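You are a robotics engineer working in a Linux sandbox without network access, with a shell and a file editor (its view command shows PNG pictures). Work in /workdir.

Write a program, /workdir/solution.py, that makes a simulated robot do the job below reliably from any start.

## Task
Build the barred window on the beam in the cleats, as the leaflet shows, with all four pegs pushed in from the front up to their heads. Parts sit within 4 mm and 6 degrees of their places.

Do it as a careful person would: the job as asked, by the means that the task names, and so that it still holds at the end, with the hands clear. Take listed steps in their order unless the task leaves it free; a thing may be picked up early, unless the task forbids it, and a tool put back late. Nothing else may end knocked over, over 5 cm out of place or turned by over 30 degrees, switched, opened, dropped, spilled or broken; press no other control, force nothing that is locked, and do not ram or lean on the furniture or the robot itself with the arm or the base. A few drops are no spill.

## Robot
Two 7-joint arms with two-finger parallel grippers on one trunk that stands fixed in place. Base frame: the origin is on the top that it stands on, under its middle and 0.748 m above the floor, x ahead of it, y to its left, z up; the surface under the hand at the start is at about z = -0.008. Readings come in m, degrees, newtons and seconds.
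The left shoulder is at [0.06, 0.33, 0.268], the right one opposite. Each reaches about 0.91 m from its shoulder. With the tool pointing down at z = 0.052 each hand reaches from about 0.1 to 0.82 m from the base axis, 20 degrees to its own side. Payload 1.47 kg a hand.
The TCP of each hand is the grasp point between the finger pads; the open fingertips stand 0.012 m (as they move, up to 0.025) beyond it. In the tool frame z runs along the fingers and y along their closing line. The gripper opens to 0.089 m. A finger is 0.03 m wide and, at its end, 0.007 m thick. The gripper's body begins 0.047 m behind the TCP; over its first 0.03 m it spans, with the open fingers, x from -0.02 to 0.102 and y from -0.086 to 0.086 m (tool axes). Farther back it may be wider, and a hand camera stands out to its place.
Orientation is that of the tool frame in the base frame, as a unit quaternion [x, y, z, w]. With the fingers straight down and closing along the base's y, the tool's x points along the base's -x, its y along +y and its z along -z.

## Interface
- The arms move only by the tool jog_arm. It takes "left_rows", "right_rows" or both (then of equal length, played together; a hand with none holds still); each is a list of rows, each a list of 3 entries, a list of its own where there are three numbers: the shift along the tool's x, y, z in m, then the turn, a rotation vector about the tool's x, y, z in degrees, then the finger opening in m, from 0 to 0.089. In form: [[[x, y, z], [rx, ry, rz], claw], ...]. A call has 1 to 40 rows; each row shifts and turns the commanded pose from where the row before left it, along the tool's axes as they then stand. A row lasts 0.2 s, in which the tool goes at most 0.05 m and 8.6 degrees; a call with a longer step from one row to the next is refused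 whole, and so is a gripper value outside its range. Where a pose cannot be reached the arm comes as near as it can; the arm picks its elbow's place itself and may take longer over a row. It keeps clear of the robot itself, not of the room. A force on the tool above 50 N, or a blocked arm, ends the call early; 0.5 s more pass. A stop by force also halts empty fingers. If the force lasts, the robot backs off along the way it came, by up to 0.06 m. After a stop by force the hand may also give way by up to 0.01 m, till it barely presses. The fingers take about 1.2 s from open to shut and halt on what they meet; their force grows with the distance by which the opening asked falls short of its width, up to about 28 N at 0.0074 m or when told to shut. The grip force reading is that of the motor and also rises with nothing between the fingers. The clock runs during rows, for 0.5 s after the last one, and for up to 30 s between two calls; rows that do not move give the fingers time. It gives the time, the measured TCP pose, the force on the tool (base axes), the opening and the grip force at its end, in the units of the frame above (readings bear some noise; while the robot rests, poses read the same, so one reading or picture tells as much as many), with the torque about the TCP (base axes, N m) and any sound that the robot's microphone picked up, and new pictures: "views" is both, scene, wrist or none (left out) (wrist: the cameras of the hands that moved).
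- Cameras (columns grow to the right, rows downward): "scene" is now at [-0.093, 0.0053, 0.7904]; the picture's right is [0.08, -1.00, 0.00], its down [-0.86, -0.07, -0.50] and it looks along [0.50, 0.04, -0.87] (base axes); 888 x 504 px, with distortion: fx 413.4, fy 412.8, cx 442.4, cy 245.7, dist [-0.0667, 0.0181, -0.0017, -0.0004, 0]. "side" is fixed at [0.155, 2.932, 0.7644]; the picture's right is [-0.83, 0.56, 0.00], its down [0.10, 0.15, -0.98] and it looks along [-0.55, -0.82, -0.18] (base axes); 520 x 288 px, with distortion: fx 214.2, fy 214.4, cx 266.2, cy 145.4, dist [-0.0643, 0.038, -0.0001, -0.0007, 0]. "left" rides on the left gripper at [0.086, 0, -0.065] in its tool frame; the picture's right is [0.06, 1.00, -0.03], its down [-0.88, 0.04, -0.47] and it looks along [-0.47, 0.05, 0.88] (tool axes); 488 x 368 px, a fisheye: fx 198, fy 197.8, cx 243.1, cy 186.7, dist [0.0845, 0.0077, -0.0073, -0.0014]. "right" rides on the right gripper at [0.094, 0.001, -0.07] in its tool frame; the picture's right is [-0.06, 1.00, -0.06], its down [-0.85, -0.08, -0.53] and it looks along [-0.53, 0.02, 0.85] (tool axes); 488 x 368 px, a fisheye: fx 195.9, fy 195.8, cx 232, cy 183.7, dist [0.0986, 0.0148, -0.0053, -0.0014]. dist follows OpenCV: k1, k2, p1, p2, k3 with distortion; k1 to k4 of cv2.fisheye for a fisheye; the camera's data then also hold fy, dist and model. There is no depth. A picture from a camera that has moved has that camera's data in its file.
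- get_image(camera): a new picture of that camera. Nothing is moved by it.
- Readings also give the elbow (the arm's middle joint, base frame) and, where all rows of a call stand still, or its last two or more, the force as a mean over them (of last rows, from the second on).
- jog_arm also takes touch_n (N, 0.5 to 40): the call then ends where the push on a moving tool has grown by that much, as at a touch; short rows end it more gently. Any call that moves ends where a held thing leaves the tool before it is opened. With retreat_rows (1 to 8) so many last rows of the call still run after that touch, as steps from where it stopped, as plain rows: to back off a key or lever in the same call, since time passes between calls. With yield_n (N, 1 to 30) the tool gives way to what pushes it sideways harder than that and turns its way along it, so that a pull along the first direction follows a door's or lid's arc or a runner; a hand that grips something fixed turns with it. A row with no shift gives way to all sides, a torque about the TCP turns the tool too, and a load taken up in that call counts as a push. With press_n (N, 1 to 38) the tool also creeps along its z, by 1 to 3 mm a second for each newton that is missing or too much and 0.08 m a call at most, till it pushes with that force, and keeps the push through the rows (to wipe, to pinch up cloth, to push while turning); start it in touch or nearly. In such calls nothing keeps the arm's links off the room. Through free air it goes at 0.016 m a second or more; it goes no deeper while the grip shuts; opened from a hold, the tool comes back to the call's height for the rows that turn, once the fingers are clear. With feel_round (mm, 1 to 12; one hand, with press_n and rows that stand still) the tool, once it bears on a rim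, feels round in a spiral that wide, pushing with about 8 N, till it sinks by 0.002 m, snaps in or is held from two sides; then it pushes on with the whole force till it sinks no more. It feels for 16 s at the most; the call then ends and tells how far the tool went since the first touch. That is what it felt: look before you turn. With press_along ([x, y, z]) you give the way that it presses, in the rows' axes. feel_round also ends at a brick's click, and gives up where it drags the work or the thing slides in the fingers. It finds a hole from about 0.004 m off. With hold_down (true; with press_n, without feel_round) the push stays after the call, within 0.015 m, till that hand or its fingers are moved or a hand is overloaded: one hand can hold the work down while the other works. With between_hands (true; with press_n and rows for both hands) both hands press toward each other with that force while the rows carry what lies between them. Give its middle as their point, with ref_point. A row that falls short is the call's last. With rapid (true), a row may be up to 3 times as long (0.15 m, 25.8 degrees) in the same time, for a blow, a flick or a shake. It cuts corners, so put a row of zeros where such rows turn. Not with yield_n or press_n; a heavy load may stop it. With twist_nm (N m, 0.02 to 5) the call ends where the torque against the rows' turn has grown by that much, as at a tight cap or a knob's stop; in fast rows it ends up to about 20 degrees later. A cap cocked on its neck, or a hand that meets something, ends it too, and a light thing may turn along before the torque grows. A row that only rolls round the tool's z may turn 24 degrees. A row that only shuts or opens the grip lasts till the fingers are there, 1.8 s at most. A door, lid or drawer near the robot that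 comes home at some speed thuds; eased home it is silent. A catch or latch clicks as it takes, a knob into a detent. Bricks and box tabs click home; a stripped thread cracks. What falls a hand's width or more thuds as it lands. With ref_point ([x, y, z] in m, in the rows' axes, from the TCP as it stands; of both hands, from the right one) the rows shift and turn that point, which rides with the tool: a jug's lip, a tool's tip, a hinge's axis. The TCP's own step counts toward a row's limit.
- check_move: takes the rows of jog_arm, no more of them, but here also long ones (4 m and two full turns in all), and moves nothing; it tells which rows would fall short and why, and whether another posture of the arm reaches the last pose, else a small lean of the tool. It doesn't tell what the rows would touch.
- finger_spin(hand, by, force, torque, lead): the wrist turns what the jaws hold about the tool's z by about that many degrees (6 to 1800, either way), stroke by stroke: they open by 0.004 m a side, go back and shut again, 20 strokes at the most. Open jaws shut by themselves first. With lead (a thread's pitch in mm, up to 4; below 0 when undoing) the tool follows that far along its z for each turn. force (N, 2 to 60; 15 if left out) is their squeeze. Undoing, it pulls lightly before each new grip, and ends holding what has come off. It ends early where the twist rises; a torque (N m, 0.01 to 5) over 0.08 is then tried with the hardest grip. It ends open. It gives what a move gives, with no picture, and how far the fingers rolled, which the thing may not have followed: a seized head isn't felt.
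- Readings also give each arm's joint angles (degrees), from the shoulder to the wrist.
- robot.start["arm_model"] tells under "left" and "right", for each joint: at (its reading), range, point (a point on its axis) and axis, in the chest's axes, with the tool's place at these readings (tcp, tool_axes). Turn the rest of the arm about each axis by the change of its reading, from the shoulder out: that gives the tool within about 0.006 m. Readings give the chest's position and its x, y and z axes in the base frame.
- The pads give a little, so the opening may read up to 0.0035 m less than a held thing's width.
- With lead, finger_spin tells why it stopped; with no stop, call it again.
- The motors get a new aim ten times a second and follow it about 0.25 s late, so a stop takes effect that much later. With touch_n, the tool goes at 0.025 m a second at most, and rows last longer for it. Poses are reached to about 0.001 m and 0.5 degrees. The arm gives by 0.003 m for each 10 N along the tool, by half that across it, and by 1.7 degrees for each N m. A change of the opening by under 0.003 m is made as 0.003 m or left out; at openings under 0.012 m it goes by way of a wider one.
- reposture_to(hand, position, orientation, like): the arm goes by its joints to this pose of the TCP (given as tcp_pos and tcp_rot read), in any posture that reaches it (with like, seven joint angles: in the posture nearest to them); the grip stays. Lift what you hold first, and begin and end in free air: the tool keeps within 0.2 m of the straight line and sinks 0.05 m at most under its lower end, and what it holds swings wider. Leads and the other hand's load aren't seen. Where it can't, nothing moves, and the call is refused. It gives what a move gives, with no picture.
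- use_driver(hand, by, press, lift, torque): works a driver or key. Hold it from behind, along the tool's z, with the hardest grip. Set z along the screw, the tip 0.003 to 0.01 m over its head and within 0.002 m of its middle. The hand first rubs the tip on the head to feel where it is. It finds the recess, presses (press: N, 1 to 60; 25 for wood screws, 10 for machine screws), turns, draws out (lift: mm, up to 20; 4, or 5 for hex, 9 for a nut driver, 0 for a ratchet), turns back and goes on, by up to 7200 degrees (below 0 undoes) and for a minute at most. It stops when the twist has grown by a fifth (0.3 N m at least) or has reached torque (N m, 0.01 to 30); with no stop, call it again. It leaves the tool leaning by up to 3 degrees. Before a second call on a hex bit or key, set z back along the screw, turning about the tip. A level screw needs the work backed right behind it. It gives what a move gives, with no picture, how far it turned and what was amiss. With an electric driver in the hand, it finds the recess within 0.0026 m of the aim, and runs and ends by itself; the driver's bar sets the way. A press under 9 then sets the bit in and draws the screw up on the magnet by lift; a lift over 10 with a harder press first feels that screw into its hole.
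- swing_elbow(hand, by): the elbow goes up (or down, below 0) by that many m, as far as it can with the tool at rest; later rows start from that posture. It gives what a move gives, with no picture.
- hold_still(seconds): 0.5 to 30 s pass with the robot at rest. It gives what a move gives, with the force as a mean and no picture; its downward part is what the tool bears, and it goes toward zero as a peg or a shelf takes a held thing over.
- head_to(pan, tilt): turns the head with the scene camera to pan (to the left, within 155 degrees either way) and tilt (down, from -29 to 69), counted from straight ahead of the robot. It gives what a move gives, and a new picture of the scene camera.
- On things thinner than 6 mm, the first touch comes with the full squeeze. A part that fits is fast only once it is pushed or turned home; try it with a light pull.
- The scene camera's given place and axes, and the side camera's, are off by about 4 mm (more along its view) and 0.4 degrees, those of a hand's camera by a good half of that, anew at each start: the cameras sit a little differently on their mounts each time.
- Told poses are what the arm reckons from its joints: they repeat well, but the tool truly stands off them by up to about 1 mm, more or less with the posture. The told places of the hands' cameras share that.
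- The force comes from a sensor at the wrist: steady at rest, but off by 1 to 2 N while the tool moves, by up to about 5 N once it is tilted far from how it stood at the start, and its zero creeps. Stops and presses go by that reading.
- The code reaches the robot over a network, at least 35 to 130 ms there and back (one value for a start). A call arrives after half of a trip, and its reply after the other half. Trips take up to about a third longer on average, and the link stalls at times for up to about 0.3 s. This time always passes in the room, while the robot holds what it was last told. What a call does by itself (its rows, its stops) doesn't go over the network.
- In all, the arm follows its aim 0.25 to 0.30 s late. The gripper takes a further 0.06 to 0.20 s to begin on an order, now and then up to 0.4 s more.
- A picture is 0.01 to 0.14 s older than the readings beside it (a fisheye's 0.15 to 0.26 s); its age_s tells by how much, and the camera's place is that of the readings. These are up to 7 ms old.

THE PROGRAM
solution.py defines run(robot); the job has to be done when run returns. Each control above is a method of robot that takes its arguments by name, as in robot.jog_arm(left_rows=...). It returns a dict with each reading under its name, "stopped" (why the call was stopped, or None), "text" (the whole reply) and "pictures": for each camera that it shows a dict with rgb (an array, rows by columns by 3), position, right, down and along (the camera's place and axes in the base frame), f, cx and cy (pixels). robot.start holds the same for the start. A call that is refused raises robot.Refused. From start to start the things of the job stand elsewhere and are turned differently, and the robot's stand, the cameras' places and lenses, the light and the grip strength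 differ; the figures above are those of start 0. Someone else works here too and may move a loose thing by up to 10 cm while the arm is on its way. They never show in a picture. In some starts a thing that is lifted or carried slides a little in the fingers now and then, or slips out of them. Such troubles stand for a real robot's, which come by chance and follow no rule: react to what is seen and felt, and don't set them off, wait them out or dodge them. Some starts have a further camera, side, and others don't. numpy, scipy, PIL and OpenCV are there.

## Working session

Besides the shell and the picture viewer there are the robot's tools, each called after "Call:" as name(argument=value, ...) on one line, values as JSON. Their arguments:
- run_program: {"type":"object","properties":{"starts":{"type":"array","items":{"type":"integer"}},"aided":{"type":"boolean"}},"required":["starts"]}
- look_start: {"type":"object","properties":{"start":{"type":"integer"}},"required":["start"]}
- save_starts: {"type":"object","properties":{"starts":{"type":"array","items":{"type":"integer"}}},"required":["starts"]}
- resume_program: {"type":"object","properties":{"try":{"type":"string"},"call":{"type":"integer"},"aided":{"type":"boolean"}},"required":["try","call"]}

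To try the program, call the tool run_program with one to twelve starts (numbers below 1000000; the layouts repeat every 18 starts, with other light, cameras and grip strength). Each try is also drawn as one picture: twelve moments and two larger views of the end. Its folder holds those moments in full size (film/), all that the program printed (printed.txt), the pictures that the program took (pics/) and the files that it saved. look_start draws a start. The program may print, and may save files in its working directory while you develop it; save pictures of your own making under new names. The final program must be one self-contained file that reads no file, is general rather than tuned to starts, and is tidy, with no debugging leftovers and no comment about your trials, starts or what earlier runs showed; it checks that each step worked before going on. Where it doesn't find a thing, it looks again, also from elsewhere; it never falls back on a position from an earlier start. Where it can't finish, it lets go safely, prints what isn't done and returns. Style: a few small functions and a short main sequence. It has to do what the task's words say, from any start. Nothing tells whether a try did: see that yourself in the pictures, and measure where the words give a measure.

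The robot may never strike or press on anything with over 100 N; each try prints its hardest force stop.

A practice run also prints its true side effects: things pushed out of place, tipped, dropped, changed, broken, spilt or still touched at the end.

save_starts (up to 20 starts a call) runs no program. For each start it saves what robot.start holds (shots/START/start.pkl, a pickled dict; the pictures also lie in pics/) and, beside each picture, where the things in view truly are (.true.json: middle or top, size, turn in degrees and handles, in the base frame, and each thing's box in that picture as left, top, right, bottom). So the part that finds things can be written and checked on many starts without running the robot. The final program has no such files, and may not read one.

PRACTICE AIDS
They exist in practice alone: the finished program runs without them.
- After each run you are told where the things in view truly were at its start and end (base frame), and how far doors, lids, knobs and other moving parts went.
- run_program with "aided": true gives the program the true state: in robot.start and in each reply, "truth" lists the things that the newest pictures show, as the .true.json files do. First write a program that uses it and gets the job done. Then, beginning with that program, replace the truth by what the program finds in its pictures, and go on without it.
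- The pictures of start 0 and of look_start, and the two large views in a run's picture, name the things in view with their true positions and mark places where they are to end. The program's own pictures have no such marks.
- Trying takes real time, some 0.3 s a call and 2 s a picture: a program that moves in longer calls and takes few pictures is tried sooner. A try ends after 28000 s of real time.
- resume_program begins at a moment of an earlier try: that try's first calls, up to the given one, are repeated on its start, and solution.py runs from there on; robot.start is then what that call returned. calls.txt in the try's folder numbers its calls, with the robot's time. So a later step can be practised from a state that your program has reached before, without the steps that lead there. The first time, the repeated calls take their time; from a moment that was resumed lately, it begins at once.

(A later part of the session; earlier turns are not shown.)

```bash
cd /workdir && cat src/d_vision.py src/e_arm.py
```

```text
# ---------------------------------------------------------------- seeing

TINT_SPREAD = np.array([0.4, 0.06, 0.2])
NEAR, FAR = (3, 2, 1.5, 1.5), (6, 4, 3, 2, 1.5, 1.5)  # pixels within which edges are paired, round by round
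BREEDING = (  # survivors, children of each, their scatter in m, edge map, edge samples
    (1000, 1, 0, 0, 24), (300, 10, 0.008, 0, 40), (120, 20, 0.007, 0, 60), (60, 30, 0.006, 0, 80),
    (30, 40, 0.005, 0, 100), (20, 50, 0.003, 0, 150), (10, 60, 0.0015, 1, 300))


class View:
    """A picture of a hand camera, with the boxes of the hands that stand in it."""

    def __init__(self, picture, arm, hands):
        self.picture, self.arm, self.hands = picture, arm, hands
        self.told = camera_pose(picture)
        smooth = cv2.GaussianBlur(picture["rgb"].astype(np.float32), (0, 0), 0.7)
        self.image = smooth + 1.5 * cv2.GaussianBlur(smooth - smooth.mean(2, keepdims=True), (0, 0), 0.7)
        tints = np.log(smooth + 4) @ np.float32([[1 / 3, 1, 0], [1 / 3, -1, 1], [1 / 3, 0, -1]])
        self.tints = tints - np.median(tints[20:-140:4, 60:-60:4], (0, 1))

    @property
    def eye(self):
        return self.told @ twist(self.arm.camera_error)

    def pixels(self, local):
        """Where points given in the camera's frame appear, and whether they are in the picture."""
        lens, (k1, k2, k3, k4) = self.picture, map(float, self.picture["dist"])
        off_axis = np.sqrt(local[..., 0] ** 2 + local[..., 1] ** 2) + 1e-9
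        angle = np.arctan2(off_axis, local[..., 2])
        square = angle * angle
        gain = angle * (1 + square * (k1 + square * (k2 + square * (k3 + square * k4)))) / off_axis
        u, v = lens["f"] * gain * local[..., 0] + lens["cx"], lens["fy"] * gain * local[..., 1] + lens["cy"]
        rows, columns = self.image.shape[:2]
        return np.stack([u, v], -1), (angle < 1.12) & (u > 4) & (v > 4) & (u < columns - 5) & (v < rows - 5)

    def project(self, points):
        return self.pixels(carry(inverse(self.eye), points))

    @cached_property
    def edge_maps(self):
        """How well an edge of each of eight directions stands out near each pixel: coarse, then fine."""
        dx, dy = (cv2.Sobel(self.image, -1, k, 1 - k, ksize=1) for k in (1, 0))
        light = cv2.blur(self.image.mean(2), (7, 7)) + 15
        xx, xy, yy = (dx * dx).sum(2), (dx * dy).sum(2), (dy * dy).sum(2)
        strength, doubled = np.clip(np.sqrt(xx + yy) / light / 0.3 - 0.25, 0, 1), np.arctan2(-2 * xy, yy - xx)
        maps = np.dstack([strength * np.clip(2 * np.cos(doubled - k * np.pi / 4) - 0.8, 0, 1) for k in range(8)])
        near = [cv2.GaussianBlur(cv2.dilate(maps, np.ones((3, 3))), (0, 0), 2), cv2.GaussianBlur(maps, (0, 0), 0.7)]
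        return np.array([100 * (level - cv2.blur(level, (25, 25))) for level in near]).astype(np.int8)

    def scores(self, edges, poses, level):
        """How well the edge samples lie on the picture's edges, for many poses."""
        local, edges = (inverse(self.eye) @ poses)[:, :3].astype(np.float32), edges.astype(np.float32)
        points, tangents, face_a, face_b = (
            np.moveaxis(np.moveaxis(local[..., :3], 1, 0) @ edges[:, k:k + 3].T, 0, -1) for k in (0, 3, 6, 9))
        points += local[:, None, :, 3]
        sight = -unit(points)
        facing = np.maximum((face_a * sight).sum(-1), (face_b * sight).sum(-1)) > 0.12
        if edges[:, 12].any():
            points, facing = points + edges[:, 12:] * unit(np.cross(tangents, sight)), facing | (edges[:, 12] != 0)
        uv, inside = self.pixels(points)
        run, seen = self.pixels(points + 0.001 * tangents)[0] - uv, inside & facing
        direction = np.rint(np.arctan2(run[..., 1], run[..., 0]) * (8 / np.pi)).astype(int) & 7
        u, v = (np.rint(uv[..., k] * seen).astype(int) for k in (0, 1))
        return (self.edge_maps[level][v, u, direction] * seen).sum(1) / (facing.sum(1) + 3) / 100

    def likeness(self, part, poses):
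        """How much of the part, in each pose, covers pixels of its own tint rather than the bench's."""
        uv, inside = self.project(carry(poses, part.spine(9)))
        u, v = (np.rint(uv[..., k] * inside).astype(int) for k in (0, 1))
        tint = np.array(TINTS[part.kind])
        return (inside * (1 + np.tanh((self.tints[v, u] - 0.6 * tint) @ (tint / TINT_SPREAD ** 2) / 2)) / 2).mean(-1)

    def sees(self, points, screens):
        return self.project(points)[1] & ~hidden(self.eye[:3, 3], points, np.vstack([self.hands, screens]), 0.01)

    def match(self, part, eye, cores, reach):
        """Pairs the part's visible edge samples with picture edges up to reach pixels off.

        Gives the points, each one's offset in pixels, that offset's slope in space, and the edge's strength.
        """
        edges, own_eye = part.edges, (inverse(part.pose) @ eye)[:3, 3]
        sight = unit(own_eye - edges[:, :3])
        facing = np.maximum((edges[:, 6:9] * sight).sum(1), (edges[:, 9:12] * sight).sum(1)) > 0.12
        points = carry(part.pose, edges[:, :3] + edges[:, 12:] * unit(np.cross(edges[:, 3:6], sight)))
        uv, inside = self.pixels(carry(inverse(eye), points))
        seen = inside & (facing | (edges[:, 12] != 0)) & ~hidden(eye[:3, 3], points, np.vstack([cores, self.hands]))
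        points, uv, tangents = points[seen], uv[seen], edges[seen, 3:6] @ part.pose[:3, :3].T
        if not seen.any():
            return points, np.zeros(0), points, np.zeros(0)
        flow = (self.pixels(carry(inverse(eye), points[:, None] + 1e-5 * np.eye(3)))[0] - uv[:, None]) / 1e-5
        along = unit((tangents[:, None] @ flow)[:, 0])
        across, steps = along[:, ::-1] * (1, -1), np.arange(-reach - 1, reach + 1.1, 0.5)
        lines = uv[:, None] + steps[:, None] * across[:, None]
        colours = sum(cv2.remap(self.image, (lines + k * along[:, None]).astype(np.float32), None, cv2.INTER_CUBIC)
                      for k in (-1, 0, 1)) / 3
        change = np.linalg.norm(colours[:, 2:] - colours[:, :-2], axis=2) / (colours.mean((1, 2))[:, None] + 15)
        before, here, after = change[:, :-2], change[:, 1:-1], change[:, 2:]
        peaks = np.where((here >= before) & (here >= after), np.minimum(here / 0.2, 1.5), 0)
        best = np.arange(len(uv)), np.argmax(peaks * np.exp(-(steps[2:-2] / reach) ** 2), 1)
        offsets = steps[2:-2][best[1]] + ((before - after) / np.minimum(before - 2 * here + after, -1e-6))[best] / 4
        return points, offsets, (flow @ across[..., None])[..., 0], np.clip(2 * peaks[best] - 0.4, 0, 1)


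def camera_pose(picture):
    return tidy(pose(picture["position"], np.column_stack([picture["right"], picture["down"], picture["along"]])))


def levers(frame, points, slopes):
    """How offsets change when the points are shifted along and turned about the frame's axes."""
    return np.hstack([slopes @ frame[:3, :3], np.cross(points - frame[:3, 3], slopes) @ frame[:3, :3]])


def spread(mm, degrees):
    return np.r_[np.broadcast_to(mm, 3) / 1000, np.radians(np.broadcast_to(degrees, 3))] + 1e-7


def fit(free, views, others=(), reaches=NEAR, calibrate=False, sway=1.0):
    """Moves parts onto the pictures' edges by least squares; gives the share of each one's edges that is seen.

    free lists (part, frame, spread): how far the part may shift along and turn about that frame's axes.
    Each view may be off its told place, the more so with sway. To calibrate is to fit the kit's scale
    and the hand cameras' mounting errors too.
    """
    arms = list({view.arm.name: view.arm for view in views}.values()) if calibrate else []
    sigma = np.array([item[2] for item in free] + [sway * spread(0.4, 0.07)] * len(views)
                     + [spread(2.5, 0.3)] * len(arms) + [[0.05 if calibrate else 1e-7] * 6])
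    state = np.zeros_like(sigma)
    for k, arm in enumerate(arms, len(free) + len(views)):
        state[k] = arm.camera_error
    first = [(part.pose, part.scale) for part, _, _ in free]
    for reach in reaches:
        cores = np.vstack([part.cores() for part in [item[0] for item in free] + list(others)])
        found = []
        for (i, (part, frame, _)), (j, view) in product(enumerate(free), enumerate(views, len(free))):
            eye = view.eye @ twist(state[j])
            points, offsets, slopes, strengths = view.match(part, eye, cores, reach)
            J = np.zeros((len(points),) + state.shape)
            J[:, i], J[:, j] = levers(frame, points, slopes), -levers(eye, points, slopes)
            J[:, -1, 0] = ((points - part.centre) * slopes).sum(1)
            if calibrate:
                J[:, len(free) + len(views) + arms.index(view.arm)] = J[:, j]
            found.append((J.reshape(len(J), state.size), offsets, strengths, np.full(len(J), i)))
        J, offsets, strengths, owner = map(np.concatenate, zip(*found))
        misses = offsets
        for _ in range(5):
            weighted = J.T * strengths / (1 + (4 * misses / reach) ** 2) / 0.5 ** 2
            step = np.linalg.solve(weighted @ J + np.diag(sigma.ravel() ** -2),
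                                   weighted @ offsets - (state / sigma ** 2).ravel())
            misses = offsets - J @ step
        state += step.reshape(state.shape)
        for (part, frame, _), (at, scale), change in zip(free, first, state):
            part.pose, part.scale = tidy(frame @ twist(change) @ inverse(frame) @ at), scale * (1 + state[-1, 0])
        for k, arm in enumerate(arms, len(free) + len(views)):
            arm.camera_error = state[k].copy()
    hits = strengths * (np.abs(misses) < 0.8)
    return [hits[owner == i].sum() / ((owner == i).sum() + 5) for i in range(len(free))]


def spot_beam(view, height=0.043, grain=0.0015):
    """The best match in a view for the beam's row of dark holes, as (score, beam)."""
    grid = np.stack(np.meshgrid(np.arange(0.05, 0.7, grain), np.arange(-0.7, 0.7, grain), [height], indexing="ij"), -1)
    uv, inside = view.project(grid[:, :, 0])
    flat = np.log(np.abs(cv2.remap(view.image[..., 0], uv.astype(np.float32), None, cv2.INTER_LINEAR)) + 8)
    dark = cv2.GaussianBlur(cv2.morphologyEx(flat, cv2.MORPH_BLACKHAT, np.ones((17, 17))), (0, 0), 2.5) * inside
    blobs = np.argwhere((dark == cv2.dilate(dark, np.ones((13, 13)))) & (dark > 0.2))
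    blobs = blobs[np.argsort(-dark[tuple(blobs.T)])[:400]]
    run = (blobs[None] - blobs[:, None]) / np.ptp(BAR_X)
    i, j = np.nonzero((np.abs(np.linalg.norm(run, axis=2) * grain - 0.96) < 0.13) & (run[..., 1] < 0))
    if not len(i):
        return 0, None
    middle, run = (blobs[i] + blobs[j]) / 2, run[i, j]

    def shade(xs, y=0.0):
        at = middle[:, None] + np.array(xs)[:, None] * run[:, None] + y * (run[:, ::-1] * (1, -1))[:, None]
        return cv2.remap(flat, at[..., ::-1].astype(np.float32), None, cv2.INTER_LINEAR)

    holes = np.r_[BAR_X, -POST_X, POST_X]
    around = np.min([shade(holes + 0.021), shade(holes - 0.021), shade(holes, 0.016), shade(holes, -0.016)], 0)
    scores = np.clip(around - shade(holes), -0.3, 0.6).mean(1)
    k = np.argmax(scores)
    scale = np.linalg.norm(run[k]) * grain
    at = shift(*(grid[0, 0, 0, :2] + middle[k] * grain), height - 0.04 * scale)
    return scores[k], Part("beam", at @ turn(Z, np.degrees(np.arctan2(run[k, 1], run[k, 0]))), scale)


def ground(points, solids):
    """The height of the topmost low thing under each point."""
    heights, corners = np.full((1000, 1000), -1, np.float32), carry(solids, CORNERS)
    for solid in sorted(corners[corners[..., 2].max(1) < 0.07], key=lambda solid: solid[:, 2].max()):
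        cv2.fillConvexPoly(heights, cv2.convexHull(np.int32(solid[:, :2] * 400 + 500)), solid[:, 2].max())
    cells = np.clip(np.int32(points * 400 + 500), 0, 999)
    return heights[cells[..., 1], cells[..., 0]]


def resting_poses(part, spots, solids):
    """Random poses in which a part might stand, lie or lean over these spots."""
    rests = RANDOM.choice(RESTS[part.kind], len(spots))
    tilts = RANDOM.uniform(-25, 25, len(spots)) * RANDOM.choice([0, 0, 0.25, 1], len(spots))
    poses = pose(spots * (1, 1, 0)) @ turn(Z, RANDOM.uniform(0, 360, len(spots))) @ turn(Y, tilts) @ rests
    spine, foot = carry(poses, part.spine(21)), carry(poses, part.corners)[..., 2].min(1)
    poses[:, 2, 3] = (ground(spine, solids) - spine[..., 2]).max(1) + spine[..., 2].min(1) - foot
    return poses


def best_views(views, points, screens, count):
    """Weights of the nearest views that show each point."""
    weights = np.array([view.sees(points, screens) / (0.6 + (np.linalg.norm(points - view.eye[:3, 3], axis=1) / 0.4) ** 2)
                        for view in views])
    return weights * (np.argsort(np.argsort(-weights, 0), 0) < count)


def search(part, poses, views, solids):
    """Breeds the guessed poses of a part toward those that the views support; gives the best distinct ones."""
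    extent = part.corners.max(0)
    scatter = np.r_[1 + 30 * extent, 1 / np.sqrt((extent ** 2).sum() - extent ** 2)]
    for survivors, children, noise, level, count in BREEDING:
        shape = len(poses), children, 6
        steps = RANDOM.normal(0, noise, shape) * scatter * (RANDOM.random(shape) < 0.4)
        steps[:, 0] = 0
        centres, brood = poses[:, :3, 3], poses[:, None] @ twist(steps)
        edges, totals = RANDOM.permutation(part.edges)[:count], np.zeros(brood.shape[:2])
        weights = best_views(views, centres, solids if children > 1 else NO_BOXES, 4 + 2 * level)
        for view, weight in zip(views, weights):
            if weight.any():
                tried = brood[weight > 0].reshape(-1, 4, 4)
                scores = view.scores(edges, tried, level) + 0.3 * view.likeness(part, tried)
                totals[weight > 0] += weight[weight > 0, None] * scores.reshape(-1, children)
        order = np.argsort(-totals.max(1) / (weights.sum(0) + 0.5))
        poses = brood[order, totals.argmax(1)[order]]
        cells = np.hstack([np.floor(poses[:, :3, 3] / (0.01 + extent.max() / 10)), np.abs(poses[:, 2, :3]) > 0.7])
        poses = poses[np.sort(np.unique(cells, axis=0, return_index=True)[1])[:2 * survivors]]
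        poses = poses[clearance(poses[:, None] @ part.solids, solids, 0.0) > -0.004 - noise][:survivors]
    return [Part(part.kind, at, part.scale) for at in poses]


def confirm(part, views, others, freedom, reaches=NEAR):
    """Fits a part in the views that show it best; tells how sure it is that the part is there."""
    weights = best_views(views, part.centre[None], np.vstack([other.cores() for other in others]), 6)[:, 0]
    views = [view for view, weight in zip(views, weights) if weight]
    if not views:
        return 0
    support = fit([(part, *freedom)], views, others, reaches)[0]
    return support * (0.5 + 0.5 * np.mean([view.likeness(part, part.pose) for view in views]))


# ---------------------------------------------------------------- the robot

WIDE = 0.089
DOWN = turn(Y, 180)
MAST = np.array([box((-0.05, 0.05), (-0.05, 0.05), (-0.02, 0.078)), box((-0.03, 0.075), (-0.027, 0.027), (0.078, 0.1)),
                 turn(Y, -8) @ box((-0.04, 0.03), (-0.027, 0.027), (0.1, 0.85))]
                + [box((-0.03, 0.14), (k * 0.262, k * 0.398), (-0.02, 0)) for k in SIDES])
COLUMN = np.array([box((-0.058, 0.058), (-0.058, 0.058), (-0.27, -0.25)),
                   box((-0.045, 0.045), (-0.045, 0.045), (-0.27, 0)), box((-0.08, 0.08), (-0.08, 0.08), (-0.1, 0.07))])


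def fingertip(opening):
    """How far the fingertips stand beyond the TCP."""
    return np.sqrt(0.055 ** 2 - (opening / 2 - 0.009) ** 2) - 0.03


class Arm:
    """An arm with its gripper and camera: aim is the commanded pose of the tool, pose the measured one."""

    def __init__(self, robot, name):
        start = robot.start
        self.robot, self.name = robot, name
        self.chain = Chain(start["arm_model"][name], pose(start["chest position"], np.transpose(start["chest axes"])))
        self.column = pose(self.chain.shoulder) @ COLUMN
        self.read(start)
        self.aim, self.claw = self.pose, min(self.opening, WIDE)
        self.mount, self.camera_error = inverse(self.pose) @ camera_pose(start["pictures"][name]), np.zeros(6)
        self.load, self.hold = None, None

    def read(self, reply):
        position, rotation, force, self.opening, joints = (
            reply[f"{self.name}_{key}"] for key in ("tcp_pos", "tcp_rot", "wrist_force", "opening", "joint angles"))
        self.pose = pose(position, Rotation.from_quat(rotation).as_matrix())
        self.force, self.q = np.array(reply.get(f"{self.name}_mean force", force)), np.radians(joints)

    def picture(self):
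        picture = self.robot.get_image(camera=self.name)["pictures"][self.name]
        self.pose = camera_pose(picture) @ inverse(self.mount)
        return picture

    def hand(self, opening):
        """Boxes round the hand, in the tool's frame."""
        side, tip = opening / 2, fingertip(opening)
        boxes = [box((-0.022, 0.034), (-0.052, 0.052), (-0.08, -0.047)),
                 box((-0.039, 0.039), (-0.052, 0.052), (-0.29, -0.08)),
                 box((-0.062, 0.07), (-0.018, 0.018), (-0.125, -0.078)),
                 self.mount @ box((-0.015, 0.015), (-0.015, 0.015), (-0.03, 0.002))]
        for k in SIDES:
            boxes += [box((-x, x), (k * side, k * (side + y)), z) for x, y, z in (
                (0.016, 0.007, (tip - 0.042, tip)), (0.012, 0.013, (tip - 0.042, tip - 0.01)),
                (0.016, 0.026, (tip - 0.058, tip - 0.038)), (0.008, 0.056 - 0.14 * opening, (-0.085, tip - 0.052)))]
        return np.array(boxes)

    def boxes(self, q=None):
        """Boxes round the whole arm with its load, now or in the given postures."""
        q = self.q[None] if q is None else q
        riding = np.vstack([self.hand(self.opening), self.hold @ self.load.solids if self.load else NO_BOXES])
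        return np.vstack([self.column, *self.chain.boxes(q), *(self.chain.forward(q)[0][:, None] @ riding)])

    def rows(self, goals):
        steps = inverse(np.vstack([self.aim[None], goals[:-1]])) @ goals
        return [[step[:3, 3].tolist(), np.degrees(rotvec(step)).tolist(), self.claw] for step in steps]

    def move(self, *way, step=0.045, rest=0, **options):
        """Takes the tool along a way, then rests for so many rows. Tells whether it got to the end."""
        goals = densify([self.aim, *way, *way[-1:] * rest], step)
        for chunk in np.array_split(goals, (len(goals) + 39) // 40):
            reply = self.robot.jog_arm(**{f"{self.name}_rows": self.rows(chunk)}, **options)
            self.read(reply)
            distance, degrees = apart(self.pose, chunk[-1])
            kept_turn = degrees < 1.5 and (not reply["stopped"] or apart(self.aim, chunk[-1])[1] < 0.01)
            self.aim = pose((self.pose if reply["stopped"] or distance > 0.003 else chunk[-1])[:3, 3],
                            (chunk[-1] if kept_turn else self.pose)[:3, :3])
            if reply["stopped"] or distance > 0.012 or degrees > 2.5:
                return False
        return True

    def glide(self, *way, **options):
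        """A move through free air."""
        if not self.move(*way, **options):
            raise Trouble("the arm was stopped on its way")

    def feel(self, by, force, step=0.003):
        """Shifts the tool slowly till it meets that force. Tells whether it got to the end."""
        return self.move(pose(by) @ self.aim, step=step, touch_n=force)

    def grip(self, opening):
        self.claw = float(opening)
        self.move(self.aim)

    def would_reach(self, way):
        """Whether the robot itself finds nothing amiss with a way."""
        reply = self.robot.check_move(**{f"{self.name}_rows": self.rows(np.array(way))})
        return f"{self.name} hand would fall short" not in reply

    def reposture(self, q):
        """Goes by the joints to a posture; tells whether the robot agreed to."""
        goal = self.chain.forward(q[None])[0][0]
        try:
            self.read(self.robot.reposture_to(hand=self.name, position=goal[:3, 3].tolist(), like=np.degrees(q).tolist(),
                                              orientation=Rotation.from_matrix(goal[:3, :3]).as_quat().tolist()))
        except self.robot.Refused:
            return False
        self.aim = goal if apart(goal, self.pose)[0] < 0.005 else self.pose
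        if self.aim is not goal:
            raise Trouble("the arm was stopped on its way")
        return True
```

```bash
cd /workdir && cat src/f_site.py src/g_survey.py
```

```text
# ---------------------------------------------------------------- getting about

UNSURVEYED = box((-0.2, 1), (-1, 1), (-0.1, 0.22))[None]


class Site:
    """What is known of the bench: the bottom beam, the loose parts and those built in."""

    def __init__(self, robot):
        self.arms = [Arm(robot, "left"), Arm(robot, "right")]
        self.beam, self.loose, self.built, self.lost = None, [], [], []
        self.leaflet, self.keep_out = leaflet(0, 0.33), UNSURVEYED

    @property
    def frame(self):
        """Maps the kit's nominal measures in the window's frame to the base frame."""
        return self.beam.pose @ np.diag([self.beam.scale] * 3 + [1])

    def at(self, x, y, z):
        return self.beam.pose @ shift(*np.multiply((x, y, z), self.beam.scale))

    def point(self, x, y, z=0.0):
        return self.at(x, y, z)[:3, 3]

    def parts(self, *without):
        """The parts that are not in a hand."""
        without = [None, *without] + [arm.load for arm in self.arms]
        return [part for part in [self.beam] + self.loose + self.built if part not in without]

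    def obstacles(self, *without, seen_only=False):
        return np.vstack([MAST, self.frame @ np.vstack([FURNITURE, self.leaflet]) if self.beam else NO_BOXES,
                          NO_BOXES if seen_only else self.keep_out] + [part.boxes() for part in self.parts(*without)])

    def lose(self, part):
        self.loose.remove(part)
        self.lost.append(part)

    def other(self, arm):
        return self.arms[arm is self.arms[0]]

    def nearer(self, point):
        return self.arms[int(point[1] < 0)]

    def view(self, arm):
        picture, other = arm.picture(), self.other(arm)
        bodies = [boxes for each in self.arms for boxes in (each.pose @ each.hand(each.opening), each.column)]
        return View(picture, arm, np.vstack([MAST, *bodies, *other.chain.boxes(other.q[None])]))


def crowding(gaps):
    """A cost that grows as gaps shrink under 3 cm."""
    return (1 - gaps / 0.03) ** 2


def raised(arm, ends, postures, height, wander):
    """Poses and postures over the two ends of a way, drawn toward the shoulder where the arm would be stretched."""
    rise = np.maximum(0, height - ends[:, 2:3, 3])
    ends = pose(rise * Z + RANDOM.normal(0, wander, (2, 3))) @ ends
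    for _ in range(4):
        q, miss = arm.chain.solve(postures, ends, 10)
        stretched = (q[:, 3:4] < 0.7) & (rise > 0)
        if not stretched.any():
            break
        ends = pose(0.05 * stretched * unit((arm.chain.shoulder - ends[:, :3, 3]) * (1, 1, 0))) @ ends
    return ends, q, miss.max() < 0.002 and not stretched.any()


def routes(arm, goal, posture, obstacles, wander):
    """Ways that rise, swing over and come down to the goal with the arm and its load clear, best first.

    Where the swing is high above everything, it may go by the joints to the posture given with it.
    """
    riding, found = arm.hand(arm.opening), []
    if arm.load:
        riding = np.vstack([riding] + [pose(-sag * goal[2, :3]) @ arm.hold @ arm.load.solids for sag in (0, 0.02)])
    for height in (0, 0.1, 0.18, 0.26, 0.33, 0.38, 0.44, 0.5):
        ends, q, reached = raised(arm, np.array([arm.aim, goal]), np.array([arm.q, posture]), height, wander)
        swing = np.linspace(*q, int(np.abs(q[1] - q[0]).max() / 0.4) + 2)
        way = [arm.aim, ends[0], *arm.chain.forward(swing)[0][1:-1], ends[1], goal]
        gaps = clearance(densify(way, 0.012, 5)[:, None] @ riding, np.vstack([obstacles, arm.column]))
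        if not reached or gaps.min() < min(0.008, gaps[0], gaps[-1]) - 0.001:
            continue
        trails = [(trail, None) for trail in [arm.chain.follow(arm.q, way)] if trail is not None]
        if carry(ends[:, None] @ riding, CORNERS)[..., 2].min() > 0.285:
            trails.append((np.vstack([arm.q, swing, posture]), q[1]))
        for trail, by_joints in trails:
            links = clearance(arm.chain.boxes(trail), obstacles)
            if links.min() > min(0.005, links[0] - 0.003):
                cost = (1 + 30 * crowding(gaps)).sum() + 100 * crowding(links).max() + 10 * (by_joints is not None)
                found.append((cost + 150 * np.abs(trail[-1] - posture).max() ** 2, way, by_joints))
    return sorted(found, key=lambda route: route[0])


def travel(site, arm, goal, posture):
    """Takes the tool through free air to a goal, with the arm in about that posture."""
    if np.allclose(goal, arm.aim):
        return
    obstacles = np.vstack([site.obstacles(arm.load), site.other(arm).boxes()])
    for wander in (0, 0.02, 0.04, 0.06, 0.08):
        for _, way, by_joints in routes(arm, goal, posture, obstacles, wander)[:3]:
            if by_joints is not None:
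                if not arm.would_reach(way[:2]):
                    continue
                arm.glide(way[1])
                way = way[-2:] if arm.reposture(by_joints) else way[1:]
            if arm.would_reach(way):
                return arm.glide(*way[1:], rest=2)
            if by_joints is not None:
                break
    raise NoWay("there is no free way")


def rate(arm, goals, riding, obstacles, margin):
    """Postures for each goal and their costs, infinite where the arm can't reach or isn't clear by the margin."""
    postures, costs = np.zeros((len(goals), 2, 7)), np.full((len(goals), 2), np.inf)
    gaps = clearance(goals[:, None] @ riding, np.vstack([obstacles, arm.column]))
    free = gaps > margin
    if free.any():
        postures[free], strain = arm.chain.postures(goals[free])
        links = clearance(arm.chain.boxes(postures[free].reshape(-1, 7)), obstacles).reshape(-1, 2)
        costs[free] = np.where(links > 0.008 + margin, strain + crowding(links) + crowding(gaps[free, None]), np.inf)
    return postures, costs


def best_few(costs):
    """The indices of a few cheap goals, each with its better posture."""
    return [(i, costs[i].argmin()) for i in np.argsort(costs.min(1))[:6] if np.isfinite(costs[i].min())]


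def go_to_best(site, arm, goals, penalties, keep_clear=NO_BOXES):
    """Takes an empty hand to the cheapest of many goals."""
    obstacles = np.vstack([site.obstacles(), site.other(arm).boxes(), keep_clear])
    postures, costs = rate(arm, goals, arm.hand(arm.opening), obstacles, 0.015)
    costs += penalties[:, None] + 0.12 * np.abs(postures - arm.q).max(-1)
    for i, j in best_few(costs):
        with suppress(NoWay):
            return travel(site, arm, goals[i], postures[i, j])
    raise NoWay("there is no place for the hand")


def aim_camera(site, arm, target, distance, sight, keep_clear=NO_BOXES):
    """Takes a hand camera to where it sees a point, about along a line of sight in the window's axes."""
    yaw, tilt, factor = np.array(list(product(range(0, 360, 20), range(-90, 46, 15), (1, 1.3, 1.7, 2.3)))).T
    turned, gaze = turn(Z, yaw + RANDOM.uniform(0, 20)) @ turn(Y, 180 - tilt), turn(Y, -20)[:3, 2]
    eyes = target - distance * factor[:, None] * (turned[:, :3, :3] @ gaze)
    goals = np.vstack([arm.aim[None], pose(eyes) @ turned @ pose(-arm.mount[:3, 3])])
    rays = target - (goals @ arm.mount)[:, :3, 3]
    sight = unit(site.beam.pose[:3, :3] @ sight if site.beam else np.array(sight))
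    screens = np.vstack([MAST, arm.column, site.other(arm).column] + [part.cores() for part in site.parts()])
    penalties = (1.5 * np.abs(np.linalg.norm(rays, axis=1) / distance - 1) + 3 * (1 - unit(rays) @ sight)
                 + 8 * (1 - (unit(rays) * (goals[:, :3, :3] @ gaze)).sum(1)) + 2 * hidden(target, target - rays, screens))
    penalties[0] -= 0.3
    go_to_best(site, arm, goals, penalties, keep_clear)


def look_at(site, arm, target, distance, sight):
    """A list with a view of a point, or an empty one if the arm can't get there."""
    with suppress(NoWay):
        aim_camera(site, arm, target, distance, sight)
        return [site.view(arm)]
    return []


def stand_aside(site, arm, keep_clear=NO_BOXES):
    side = np.sign(arm.chain.shoulder[1])
    bearing, reach, yaw = np.array(list(product(range(0, 121, 20), (0.3, 0.42), range(0, 360, 60)))).T
    goals = pose(arm.chain.shoulder) @ turn(Z, side * bearing) @ pose(np.outer(reach, X) + 0.1 * Z) @ turn(Z, yaw) @ DOWN
    away = np.linalg.norm((goals[:, :3, 3] - site.beam.centre)[:, :2], axis=1)
    go_to_best(site, arm, goals, 6 * np.maximum(0, 0.5 - away), keep_clear)


# ---------------------------------------------------------------- finding the parts

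KIT = {  # how many there are, and the part of the bench where they are looked for first
    "top beam": (1, (-0.03, 0.03), (0.07, 0.12)), "post": (2, (0.2, 0.65), (-0.2, 0.3)),
    "strap": (2, (-0.22, 0.22), (0.13, 0.2)), "bar": (6, (-0.45, -0.25), (-0.12, 0.12)),
    "collar": (4, (0, 0.55), (-0.33, 0.08)), "peg": (4, (-0.16, 0.16), (-0.13, -0.04))}
RACK = [(x, y, 0.1) for x, y in product((-0.316, -0.386), (-0.065, 0, 0.065))]
OVERVIEW = [((0.42, 0.1), (0.1, 0.3, -1)), ((-0.3, 0.03), (-0.4, 0.2, -1)), ((0.05, 0.08), (0.4, 0.2, -1)),
            ((0.12, -0.2), (0.2, -0.5, -1)), ((-0.3, 0), (0.5, -0.1, -1)), ((0.45, -0.15), (-0.2, -0.4, -1)),
            ((0.22, -0.17), (-0.1, -0.4, -1)), ((0.35, 0.05), (0.6, 0, -1)), ((0.3, 0.08), (-0.6, 0, -1))]
SURE, LIKELY = 0.55, 0.38


def level(part, mm, degrees):
    """A part's freedom to move along and about the base frame's axes."""
    return pose(part.centre), spread(mm, degrees)


def find_beam(site):
    views = [site.view(arm) for arm in site.arms]
    for y in (0.15, -0.15, 0.35, -0.35, 0, None):
        score, beam = max((spot_beam(view) for view in views), key=lambda found: found[0])
        if score > 0.45 and fit([(beam, *level(beam, 8, (0, 0, 2)))], views, (), (5, 4, 3, 2, 1.5), True)[0] > 0.55:
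            site.beam = beam
            return
        if y is not None:
            views += look_at(site, site.nearer((0, y)), np.array([0.33, y, 0]), 0.4, (0.2, 0, -1))
    raise Trouble("the bottom beam was not found")


def overview(site):
    return sum((look_at(site, site.arms[spot[0] > 0.15], site.point(*spot), 0.36, sight) for spot, sight in OVERVIEW), [])


def close_ups(site):
    """Views of the beam from four sides with each hand."""
    views = []
    for arm, side in zip(site.arms, SIDES):
        stand_aside(site, site.other(arm))
        for x, sight in ((0.05, (0, 0.6, -1)), (0, (0.7, 0, -1)), (-0.05, (0, -0.6, -1)), (0, (-0.7, 0, -1))):
            views += look_at(site, arm, site.point(x * side, -0.03, 0.03), 0.17, sight)
    return views


def calibrate(site, views):
    fit([(site.beam, *level(site.beam, 8, (0, 0, 2)))], views, site.loose, FAR, calibrate=True)


def find_leaflet(site, views):
    """Finds where along the back of the board the white leaflet stands."""
    xs = np.arange(-0.4, 0.401, 0.01)
    points = carry(site.frame @ shift(y=0.262) @ turn(X, -28), np.array(list(product(xs, [0], np.arange(0.02, 0.2, 0.01)))))
    white, count = 0, 1
    for view in views:
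        seen, grey = view.sees(points, NO_BOXES), view.picture["rgb"].min(2)
        u, v = np.rint(view.project(points)[0].T * seen).astype(int)
        white += (seen * grey[v, u] / np.percentile(grey, 98)).reshape(len(xs), -1).sum(1)
        count += seen.reshape(len(xs), -1).sum(1)
    site.leaflet = leaflet(xs[np.convolve(white / count, np.ones(45), "same").argmax()], 0.24)


def locate(site, kind, region, views):
    """Searches a region (a flat box) in the views for one more part of a kind; tells whether it was found."""
    part, solids, score, best = Part(kind, None, site.beam.scale), site.obstacles(seen_only=True), 0, None
    for _ in range(3):
        area = region
        for _ in range(2):
            spots = carry(area, RANDOM.uniform(-1, 1, (15000, 3)))
            found = [(confirm(guess, views, site.parts(), level(guess, 4, 5)), guess)
                     for guess in search(part, resting_poses(part, spots, solids), views, solids)]
            found = [item for item in found if clearance(item[1].cores()[None], solids)[0] > -0.003]
            if found:
                new_score, guess = max(found, key=lambda item: item[0])
                area = pose(guess.centre, 0.03 * np.eye(3))
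                if new_score > score:
                    score, best = new_score, guess
        if score > SURE:
            break
    log("locate", kind, round(score, 2), best and (inverse(site.beam.pose) @ best.pose)[:3, 2:].T.ravel())
    if score > LIKELY:
        site.loose.append(best)
    return score > LIKELY


def missing(site, kind):
    return KIT[kind][0] - sum(part.kind == kind for part in site.parts())


def locate_all(site, kinds, views):
    for kind in kinds:
        while missing(site, kind) and locate(site, kind, site.frame @ box(*KIT[kind][1:], (0, 0)), views):
            pass


def survey(site):
    """Finds the beam and the loose parts, and calibrates the hand cameras on the beam."""
    find_beam(site)
    views = overview(site)
    calibrate(site, views)
    find_leaflet(site, views)
    for bar in [Part("bar", site.at(*hole), site.beam.scale) for hole in RACK]:
        if confirm(bar, views, site.parts(), level(bar, (3, 3, 1), 1.5)) > LIKELY:
            site.loose.append(bar)
    locate_all(site, ("top beam", "post"), views)
    site.keep_out = UNSURVEYED if missing(site, "post") or missing(site, "bar") else shift(z=-0.17) @ UNSURVEYED
    views += close_ups(site)
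    calibrate(site, views)
    for part in site.loose:
        part.scale = site.beam.scale
        log("again", part.kind, confirm(part, views, site.parts(part), level(part, 3, 2)))
    locate_all(site, KIT, views)
    site.keep_out = NO_BOXES


def look_for(site, kind, near):
    """Looks for a part that has moved or fallen: first round where it was, then all over the bench."""
    site.keep_out = shift(z=0 if kind == "post" else -0.16) @ UNSURVEYED
    try:
        spot, views = near * (1, 1, 0), []
        for sight in ((0, 0.5, -1), (0.6, -0.2, -1), (-0.6, -0.2, -1)):
            views += look_at(site, site.nearer(spot), spot, 0.25, sight)
        if not (locate(site, kind, pose(spot, 0.16 * np.eye(3)), views)
                or locate(site, kind, site.frame @ box((-0.7, 0.7), (-0.4, 0.35), (0, 0)), views + overview(site))):
            raise Trouble(f"no {kind} was found")
    finally:
        site.keep_out = NO_BOXES
```

```bash
cd /workdir && cat src/h_plan.py src/i_work.py src/k_main.py
```

```text
# ---------------------------------------------------------------- choosing a grip

TILTS = range(-90, 91, 15)
GRIPS = {  # heights on the part; yaws and tilts of the tool; how far beyond the TCP that height is held
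    "post": ((0.055, 0.03, 0), (0, 90), TILTS, (0.008, 0.016, 0.023)),
    "bar": ((0.066, 0.04), (0,), TILTS, (0.005, 0.013, 0.021)),
    "collar": ((0.014, 0.004), (0,), TILTS, (0.018, 0.021)),
    "strap": ((0,), (0,), (0,), (0.019, 0.022)),
    "top beam": ((0,), (0,), (0, -15, 15), (0.012,)),
    "peg": ((0,), (90, -90), (-20, 20, -28, 28), (0.024, 0.026, 0.028))}
SPINS = {"post": turn(Z, [0, 180]), "bar": turn(Z, np.arange(0, 360, 15)), "collar": turn(Z, np.arange(0, 360, 15)),
         "strap": turn(Z, [0, 180]), "top beam": turn(Z, [0, 180]), "peg": turn(Y, [0, 90, 180, 270])}
LET_GO, HOVER = 0.008, 0.032
WORK_SPACE = box((-0.4, 0.4), (-0.4, 0.25), (0, 0.1))[None]

Grip = namedtuple("Grip", "penalty tool width opening")
Plan = namedtuple("Plan", "cost arm part place grip take give q_take q_give")
Place = namedtuple("Place", "seat out entry leeway mates", defaults=(Z, 0, 0, ()))
Place.__doc__ = """Where a part belongs, the direction from which it comes, how far out it first meets its mates,
and how far out it may be let go."""


def grips(part):
    """The ways to hold a part, with the tool's pose in the part's frame, best first."""
    found = []
    for (i, height), (_, yaw), (_, tilt), (j, depth), (k, gap) in product(
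            *map(enumerate, [*GRIPS[part.kind], (0.013, 0.007)])):
        tool = shift(z=height * part.scale) @ turn(Z, yaw) @ turn(Y, 180 + tilt) @ shift(z=-depth)
        width = np.ptp(part.corners @ tool[:3, 1])
        found.append(Grip(0.25 * i + 0.25 * j + 0.6 * k + abs(tilt) / 150, tool, width, width + gap))
    return sorted(found, key=lambda grip: grip.penalty)


def stand_off(part):
    """How far the hand stays back from a part before and after it holds it."""
    return 0.09 if part.kind in ("post", "bar") else 0.06


def swept(boxes, by):
    return np.vstack([pose(share * by) @ boxes for share in (0, 0.33, 0.67, 1)])


def rate_gives(arm, place, gives, hand, obstacles):
    """For each pose of the tool on a part: how far out from its place it has to let go, postures and costs."""
    outs = np.arange(0, place.entry + 0.05, 0.003)
    way = pose(outs[:, None] * place.out)[:, None] @ place.seat @ gives
    gaps = clearance(way.reshape(-1, 1, 4, 4) @ hand, obstacles).reshape(way.shape[:2])
    last = np.minimum(np.maximum.accumulate(gaps[::-1] < (0.004 if place.entry else 0)).sum(0), len(outs) - 1)
    goals, costs = way[last, np.arange(len(gives))], np.full((len(gives), 2), np.inf)
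    postures, near = np.zeros((len(gives), 2, 7)), outs[last] <= place.leeway
    if near.any():
        postures[near], costs[near] = rate(arm, goals[near], hand, obstacles, 0)
    return outs[last], postures, costs + (8 * outs[last] + 0.3 * (lean(-goals[:, :3, 2]) / 90) ** 2)[:, None]


def plan_move(site, part, place, obstacles, doubt):
    """The cheapest arm and grip that take a part to a place, or None. With doubt, the choice varies."""
    spins, best = SPINS[part.kind], None
    turns = spins if part.kind in ("peg", "top beam") else np.vstack([spins, turn(X, 180) @ spins])
    for grip, arm in product(grips(part), site.arms):
        if best and 1.5 * grip.penalty + 1.2 > best.cost:
            break
        hand, fixed = arm.hand(grip.opening), np.vstack([obstacles, site.other(arm).column])
        if clearance((grip.tool @ hand[:4])[None], part.solids)[0] < 0.003:
            continue
        takes, gives = turns @ grip.tool, spins @ grip.tool
        q_take, take_costs = rate(arm, part.pose @ takes, swept(hand, -stand_off(part) * Z), fixed, 0.0005)
        if np.isinf(take_costs).all():
            continue
        _, q_give, give_costs = rate_gives(arm, place, gives, arm.hand(grip.width + LET_GO), fixed)
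        costs = (take_costs.reshape(-1, 1) + give_costs.ravel() + grip.penalty + RANDOM.uniform(0, doubt)
                 + RANDOM.uniform(0, doubt, (take_costs.size, 1))
                 + 0.08 * np.abs(q_take.reshape(-1, 1, 7) - q_give.reshape(-1, 7)).max(-1))
        i, j = np.unravel_index(costs.argmin(), costs.shape)
        if costs[i, j] < (best.cost if best else np.inf):
            best = Plan(costs[i, j], arm, part, place, grip, takes[i // 2], gives[j // 2],
                        q_take.reshape(-1, 7)[i], q_give.reshape(-1, 7)[j])
    return best


def cheapest(plans, good):
    """The first plan that costs less than good, else the cheapest, else None."""
    found = []
    for plan in filter(None, plans):
        found.append(plan)
        if plan.cost < good:
            break
    return min(found, key=lambda plan: plan.cost, default=None)


def free_spots(site, part, rest, obstacles):
    """Poses in which a part rests steadily on flat ground with room round it, those near the window first."""
    spots = carry(site.frame @ box((-0.68, 0.68), (-0.25, 0.36), (0, 0)), RANDOM.uniform(-1, 1, (1500, 3)))
    poses = pose(spots * (1, 1, 0)) @ turn(Z, RANDOM.uniform(0, 360, len(spots))) @ rest
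    corners = carry(poses, part.corners)
    heights = ground(corners + 0.015 * unit(corners - poses[:, None, :3, 3]), site.frame @ FLOORS)
    poses[:, 2, 3] = heights[:, 0] - corners[..., 2].min(1)
    things = obstacles[carry(obstacles, CORNERS)[..., 2].max(1) > site.beam.centre[2] + 0.002]
    things = np.vstack([things, MAST, site.frame @ WORK_SPACE if part.kind == "top beam" else NO_BOXES]
                       + [arm.column for arm in site.arms])
    poses = poses[(np.ptp(heights, axis=1) == 0) & (clearance(poses[:, None] @ part.solids, things, 0.04) > 0.035)
                  & (np.abs(carry(inverse(site.beam.pose), corners)[..., :2]) < (0.7, 0.38)).all((1, 2))]
    return poses[np.argsort(np.linalg.norm(poses[:, :3, 3] - site.beam.centre, axis=1)
                            + RANDOM.uniform(0, 0.3, len(poses)))[:12]]


def plan_stopover(site, part, place, doubt):
    """A plan to set a part down at a spot from where it can be taken to its place, or None."""
    def both_legs(spot):
        onward = plan_move(site, part.moved(spot), place, obstacles, doubt)
        plan = onward and plan_move(site, part, Place(spot), obstacles, doubt)
        return plan and plan._replace(cost=plan.cost + onward.cost)

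    obstacles, rest = site.obstacles(part), LYING if part.kind in ("post", "bar") else UPRIGHT
    return cheapest(map(both_legs, free_spots(site, part, rest, obstacles)), 4.5 + 2 * doubt)


# ---------------------------------------------------------------- handling a part

def take(site, plan):
    """Looks at a part once more, grips it and lifts it."""
    arm, part, up = plan.arm, plan.part, stand_off(plan.part) * Z
    stand_aside(site, site.other(arm), arm.boxes(np.linspace(plan.q_take, plan.q_give, 4)))
    arm.grip(plan.grip.opening)
    travel(site, arm, pose(up) @ part.pose @ plan.take, plan.q_take)
    was = part.pose
    views = [site.view(arm)]
    score = confirm(part, views, site.parts(part), level(part, (3, 3, 0.5), (0.2, 0.2, 3)), FAR)
    log("take", part.kind, round(score, 2), ((part.pose - was)[:3, 3] * 1000).round(1), round(apart(was, part.pose)[1], 1)); dump(views, [part], "t")
    if score < 0.3:
        site.lose(part)
        raise Trouble(f"a {part.kind} is no longer where it was")
    arm.glide(pose(up) @ part.pose @ plan.take)
    if not arm.feel(-up, 6, 0.004):
        arm.move(shift(z=0.001) @ arm.aim)
    if apart(arm.pose, part.pose @ plan.take)[0] < 0.005:
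        arm.grip(0)
    if not -0.004 < arm.opening - plan.grip.width < 0.003:
        arm.grip(plan.grip.opening)
        arm.feel(up, 10, 0.005)
        site.lose(part)
        raise Trouble(f"the fingers missed a {part.kind}")
    arm.load, arm.hold = part, inverse(arm.pose) @ part.pose @ plan.take @ inverse(plan.give)
    arm.glide(pose(up) @ arm.aim, step=0.012)


def let_go(arm, out):
    """Opens the fingers a little and draws the hand back from its load."""
    part, arm.load = arm.load, None
    part.pose = arm.pose @ arm.hold
    arm.grip(min(arm.opening + LET_GO, WIDE))
    arm.move(pose(stand_off(part) * out) @ arm.aim, step=0.012, rest=1)


def bring(site, arm, place, doubt=0.0):
    """Carries the load, as it is now held, to a little way outside a place."""
    gives, obstacles = SPINS[arm.load.kind] @ inverse(arm.hold), np.vstack([site.obstacles(arm.load), site.other(arm).column])
    _, postures, costs = rate_gives(arm, place, gives, arm.hand(arm.opening + LET_GO), obstacles)
    costs += 0.08 * np.abs(postures - arm.q).max(-1) + RANDOM.uniform(0, doubt, costs.shape)
    for i, j in best_few(costs):
        with suppress(NoWay):
            arm.hold, reserved = inverse(gives[i]), arm.boxes(np.linspace(arm.q, postures[i, j], 4))
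            if clearance(site.other(arm).boxes()[None, len(COLUMN):], reserved)[0] < 0.03:
                stand_aside(site, site.other(arm), reserved)
            travel(site, arm, pose((place.entry + HOVER) * place.out) @ place.seat @ gives[i], postures[i, j])
            return postures[i, j]
    raise NoWay(f"the {arm.load.kind} can't be brought to its place as it is held")


def set_down(site, arm, spot):
    bring(site, arm, Place(spot))
    arm.feel(-(HOVER + 0.01) * Z, 4, 0.002)
    let_go(arm, Z)


def put_aside(site, arm):
    """Sets the load down wherever there is room for it."""
    for rest in RESTS[arm.load.kind][::-1]:
        for spot in free_spots(site, arm.load, rest, site.obstacles(arm.load)):
            with suppress(NoWay):
                return set_down(site, arm, spot)
    raise NoWay(f"there is no room to set a {arm.load.kind} down")


# ---------------------------------------------------------------- fitting a part in

def slid_holds(arm, hold, views):
    """The likeliest ways in which the load may have slid or turned between the fingers."""
    holds = hold[None]
    for children, scatter in ((6000, 1), (80, 0.25), (80, 0.1)):
        steps = RANDOM.normal(0, scatter, (len(holds), children, 6)) * spread((10, 0.5, 13), (0, 14, 0))
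        brood = (twist(steps * RANDOM.choice([0.1, 1], steps.shape)) @ holds[:, None]).reshape(-1, 4, 4)
        holds = brood[np.argsort(-sum(view.scores(arm.load.edges[::2], arm.pose @ brood, 0) for view in views))]
        holds = holds[np.sort(np.unique(np.floor(holds[:, (0, 2), 3] / 0.008), axis=0, return_index=True)[1])[:25]]
    return [hold, *holds[:4]]


def lengthwise_holds(arm, hold, views):
    """The likeliest holds that differ only by a slide along the load, which few of its edges show."""
    along, edges = np.eye(3)[np.ptp(arm.load.corners, axis=0).argmax()], arm.load.edges
    holds = hold @ pose(np.outer(np.arange(-0.04, 0.04, 0.0007), along))
    scores = sum(view.scores(edges[np.abs(edges[:, 3:6] @ along) < 0.9], arm.pose @ holds, 1) for view in views)
    peaks = np.flatnonzero(scores == maximum_filter1d(scores, 13))
    return [hold, *holds[peaks[np.argsort(-scores[peaks])[:4]]]]


def play(site, part):
    """A built-in part's freedom to sway about the bottom beam."""
    foot = pose(part.centre * (1, 1, 0) + site.point(0, 0, 0.03) * Z, site.beam.pose[:3, :3])
    return foot, {"beam": spread(0, 0), "top beam": spread(1, 0.3)}.get(part.kind, spread((0.3, 0.3, 0.5), 0.5))


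def fit_beside(site, part, freedom, mates, views):
    """Fits a part together with the bottom beam and its mates. Gives its support and the mates as seen."""
    seen = [mate.moved(mate.pose) for mate in (site.beam, *mates)]
    free = [(part, *freedom)] + [(mate, *play(site, mate)) for mate in seen]
    return fit(free, views, site.parts(part, site.beam, *mates), FAR, sway=2.5)[0], seen[1:]


def sight_in(site, arm, place):
    """Sees with both hands' cameras how the load is held. Gives the seat, shifted to where its mates' tops are."""
    def trial(guess):
        load = arm.load.moved(arm.pose @ guess)
        support, mates = fit_beside(site, load, (arm.pose, spread((3, 1, 3), (0.7, 4, 0.7))), place.mates, views)
        return support - min(0.03, 3 * apart(load.pose, arm.pose @ arm.hold)[0]), inverse(arm.pose) @ load.pose, mates

    views, hold = [site.view(arm), site.view(site.other(arm))], arm.hold
    for guesses in (slid_holds, lengthwise_holds) * 2:
        support, hold, mates = max(map(trial, guesses(arm, hold, views)), key=lambda found: found[0])
    mouth = shift(*place.seat[:2, 3], site.point(0, 0, 0.21)[2])
    drifts = [(mate.pose @ inverse(was.pose) @ mouth - mouth)[:3, 3] for mate, was in zip(mates, place.mates)]
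    note(site, views, [arm.load.moved(arm.pose @ hold), site.beam, *mates], arm, arm.load.moved(arm.pose @ hold), support, [], np.array(drifts or [0 * Z]))
    if support < 0.35:
        raise Trouble(f"the {arm.load.kind} can't be made out in the hand")
    arm.hold = hold
    return pose(np.mean(drifts or [0 * Z], 0)) @ place.seat


def watch(site, arm, place, posture):
    """Takes the other hand's camera to where it sees the load meet its place."""
    watcher, load = site.other(arm), arm.load
    leading = (carry(place.seat, load.corners) @ place.out).min() - place.seat[:3, 3] @ place.out
    aim_camera(site, watcher, place.seat[:3, 3] + (place.entry + leading) * place.out, 0.19 + 0.4 * load.corners[:, 0].max(),
               (0.7 * np.sign(watcher.chain.shoulder[1]), 0.7, -0.65), arm.boxes(posture[None]))


def line_up(site, arm, place):
    """Brings the load in line with its place, just outside it.

    Gives the tool's pose for letting go, or None if the load has slid too far for the hand to stay where it is.
    """
    for _ in range(3):
        before = arm.hold
        seat = sight_in(site, arm, place)
        give = inverse(arm.hold)
        releases, _, costs = rate_gives(arm, place, give[None], arm.hand(arm.opening + LET_GO), site.obstacles(arm.load))
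        if np.isinf(costs).all() or apart(inverse(before), give)[0] > 0.015 or apart(before, arm.hold)[1] > 5:
            return None
        outside = pose((place.entry + 0.008) * place.out) @ seat
        distance, degrees = apart(arm.pose @ arm.hold, outside)
        arm.glide(outside @ give, rest=2)
        if distance < 0.004 and degrees < 2:
            break
    return pose(releases[0] * place.out) @ seat @ give


def slide_in(arm, out, goal):
    """Pushes the load in till the tool is at the goal, feeling round if it stalls. Tells whether it got there."""
    def to_go():
        return (arm.pose - goal)[:3, 3] @ out

    for _ in range(2):
        arm.feel(-(to_go() + 0.001) * out, 8, 0.002)
        log("to go", round(to_go() * 1000, 1))
        if to_go() < 0.003:
            return True
        arm.move(arm.aim, rest=2, press_n=10, feel_round=4, press_along=(-out @ arm.aim[:3, :3]).tolist())
        arm.aim = pose(arm.pose[:3, 3], arm.aim[:3, :3])
    return to_go() < 0.003


def put_in(site, arm, place):
    """Carries the load to its place and fits it in under the eye of the other hand."""
    for attempt in range(5):
        watch(site, arm, place, bring(site, arm, place, 0.2 * attempt))
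        goal = line_up(site, arm, place)
        if goal is not None:
            outside = arm.aim
            if slide_in(arm, place.out, goal):
                return let_go(arm, place.out)
            arm.glide(pose(place.out * ((outside - arm.aim)[:3, 3] @ place.out + 0.02)) @ arm.aim, step=0.008)
    raise Trouble(f"a {arm.load.kind} would not go in")


# ---------------------------------------------------------------- the job

def steps(site):
    """The kinds of part and their places, in the leaflet's order."""
    def place(x, z, entry, leeway=0.0, reach=0.0):
        mates = [part for part in site.built if part.kind in ("bar", "post")
                 and np.linalg.norm((part.centre - site.point(x, 0))[:2]) < reach]
        return Place(site.at(x, 0, z), Z, entry * site.beam.scale, leeway * site.beam.scale, mates)

    yield from (("post", place(side * POST_X, 0.115, 0.03)) for side in SIDES)
    yield from (("bar", place(x, 0.115, 0.021)) for x in BAR_X[::-1])
    for z in (0.062, 0.112):
        yield from (("collar", place(x, z, 0.233 - z, 0.2 - z, 0.02)) for x in BAR_X[[0, -1]])
        yield "strap", place(0, z + 0.025, 0.189 - z, 0.15 - z, 0.13)
    yield "top beam", place(0, 0.21, 0.03, reach=0.2)


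def build_in(site, kind, place, doubt):
    """One move toward having a part in its place. Tells whether it is in."""
    parts = sorted((part for part in site.loose if part.kind == kind),
                   key=lambda part: np.linalg.norm(part.centre - place.seat[:3, 3]))
    plan = cheapest((plan_move(site, part, place, site.obstacles(part), doubt) for part in parts), 2 + doubt)
    plan = plan or cheapest((plan_stopover(site, part, place, doubt) for part in parts), np.inf)
    if not plan:
        raise Trouble(f"no {kind} can be gripped")
    logplan(site, plan)
    take(site, plan)
    if plan.place is not place:
        set_down(site, plan.arm, plan.place.seat)
        return False
    put_in(site, plan.arm, place)
    plan.part.pose = place.seat
    site.loose.remove(plan.part)
    site.built.append(plan.part)
    probe = Part(kind, place.seat, plan.part.scale)
    views = [site.view(site.other(plan.arm))]
    supports = fit([(probe, *level(probe, (1, 1, 3), 1)), (site.beam, site.beam.pose, spread(0, 0))], views, site.parts(plan.part, site.beam), FAR, sway=2.5)
    log("CHECK", kind, np.round(supports, 2), ((inverse(place.seat) @ probe.pose)[:3, 3] * 1000).round(1), np.degrees(rotvec(inverse(place.seat) @ probe.pose)).round(1)); dump(views, [probe, site.beam], "c")
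    return True


def clear_top_beam(site, doubt):
    part = next(part for part in site.loose if part.kind == "top beam")
    plan = plan_stopover(site, part, Place(site.at(0, 0, 0.21), Z, 0.03), doubt)
    if not plan:
        raise Trouble("there is no room for the top beam")
    logplan(site, plan)
    take(site, plan)
    set_down(site, plan.arm, plan.place.seat)
    return True


def recover(site):
    for arm in site.arms:
        if arm.load:
            arm.grip(0)
            if arm.opening > 0.004:
                put_aside(site, arm)
                continue
            arm.load.pose = arm.pose @ arm.hold
            site.lose(arm.load)
            arm.load = None
    while site.lost:
        part = site.lost.pop()
        for arm in site.arms:
            stand_aside(site, arm)
        look_for(site, part.kind, part.centre)


def persist(site, action, *arguments):
    for attempt in range(6):
        try:
            recover(site)
            if action(site, *arguments, 0.4 * attempt):
                return save(site)
        except Trouble as trouble:
            log("TROUBLE", trouble)
            print(trouble)
    raise Trouble("gave up")


def run(robot):
    site = Site(robot)
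    if not restore(site):
        survey(site)
        save(site)
        persist(site, clear_top_beam)
    done = len(site.built)
    for k, (kind, place) in enumerate(steps(site)):
        if k >= done:
            persist(site, build_in, kind, place)
    for arm in site.arms:
        stand_aside(site, arm)
    robot.get_image(camera="scene")
```

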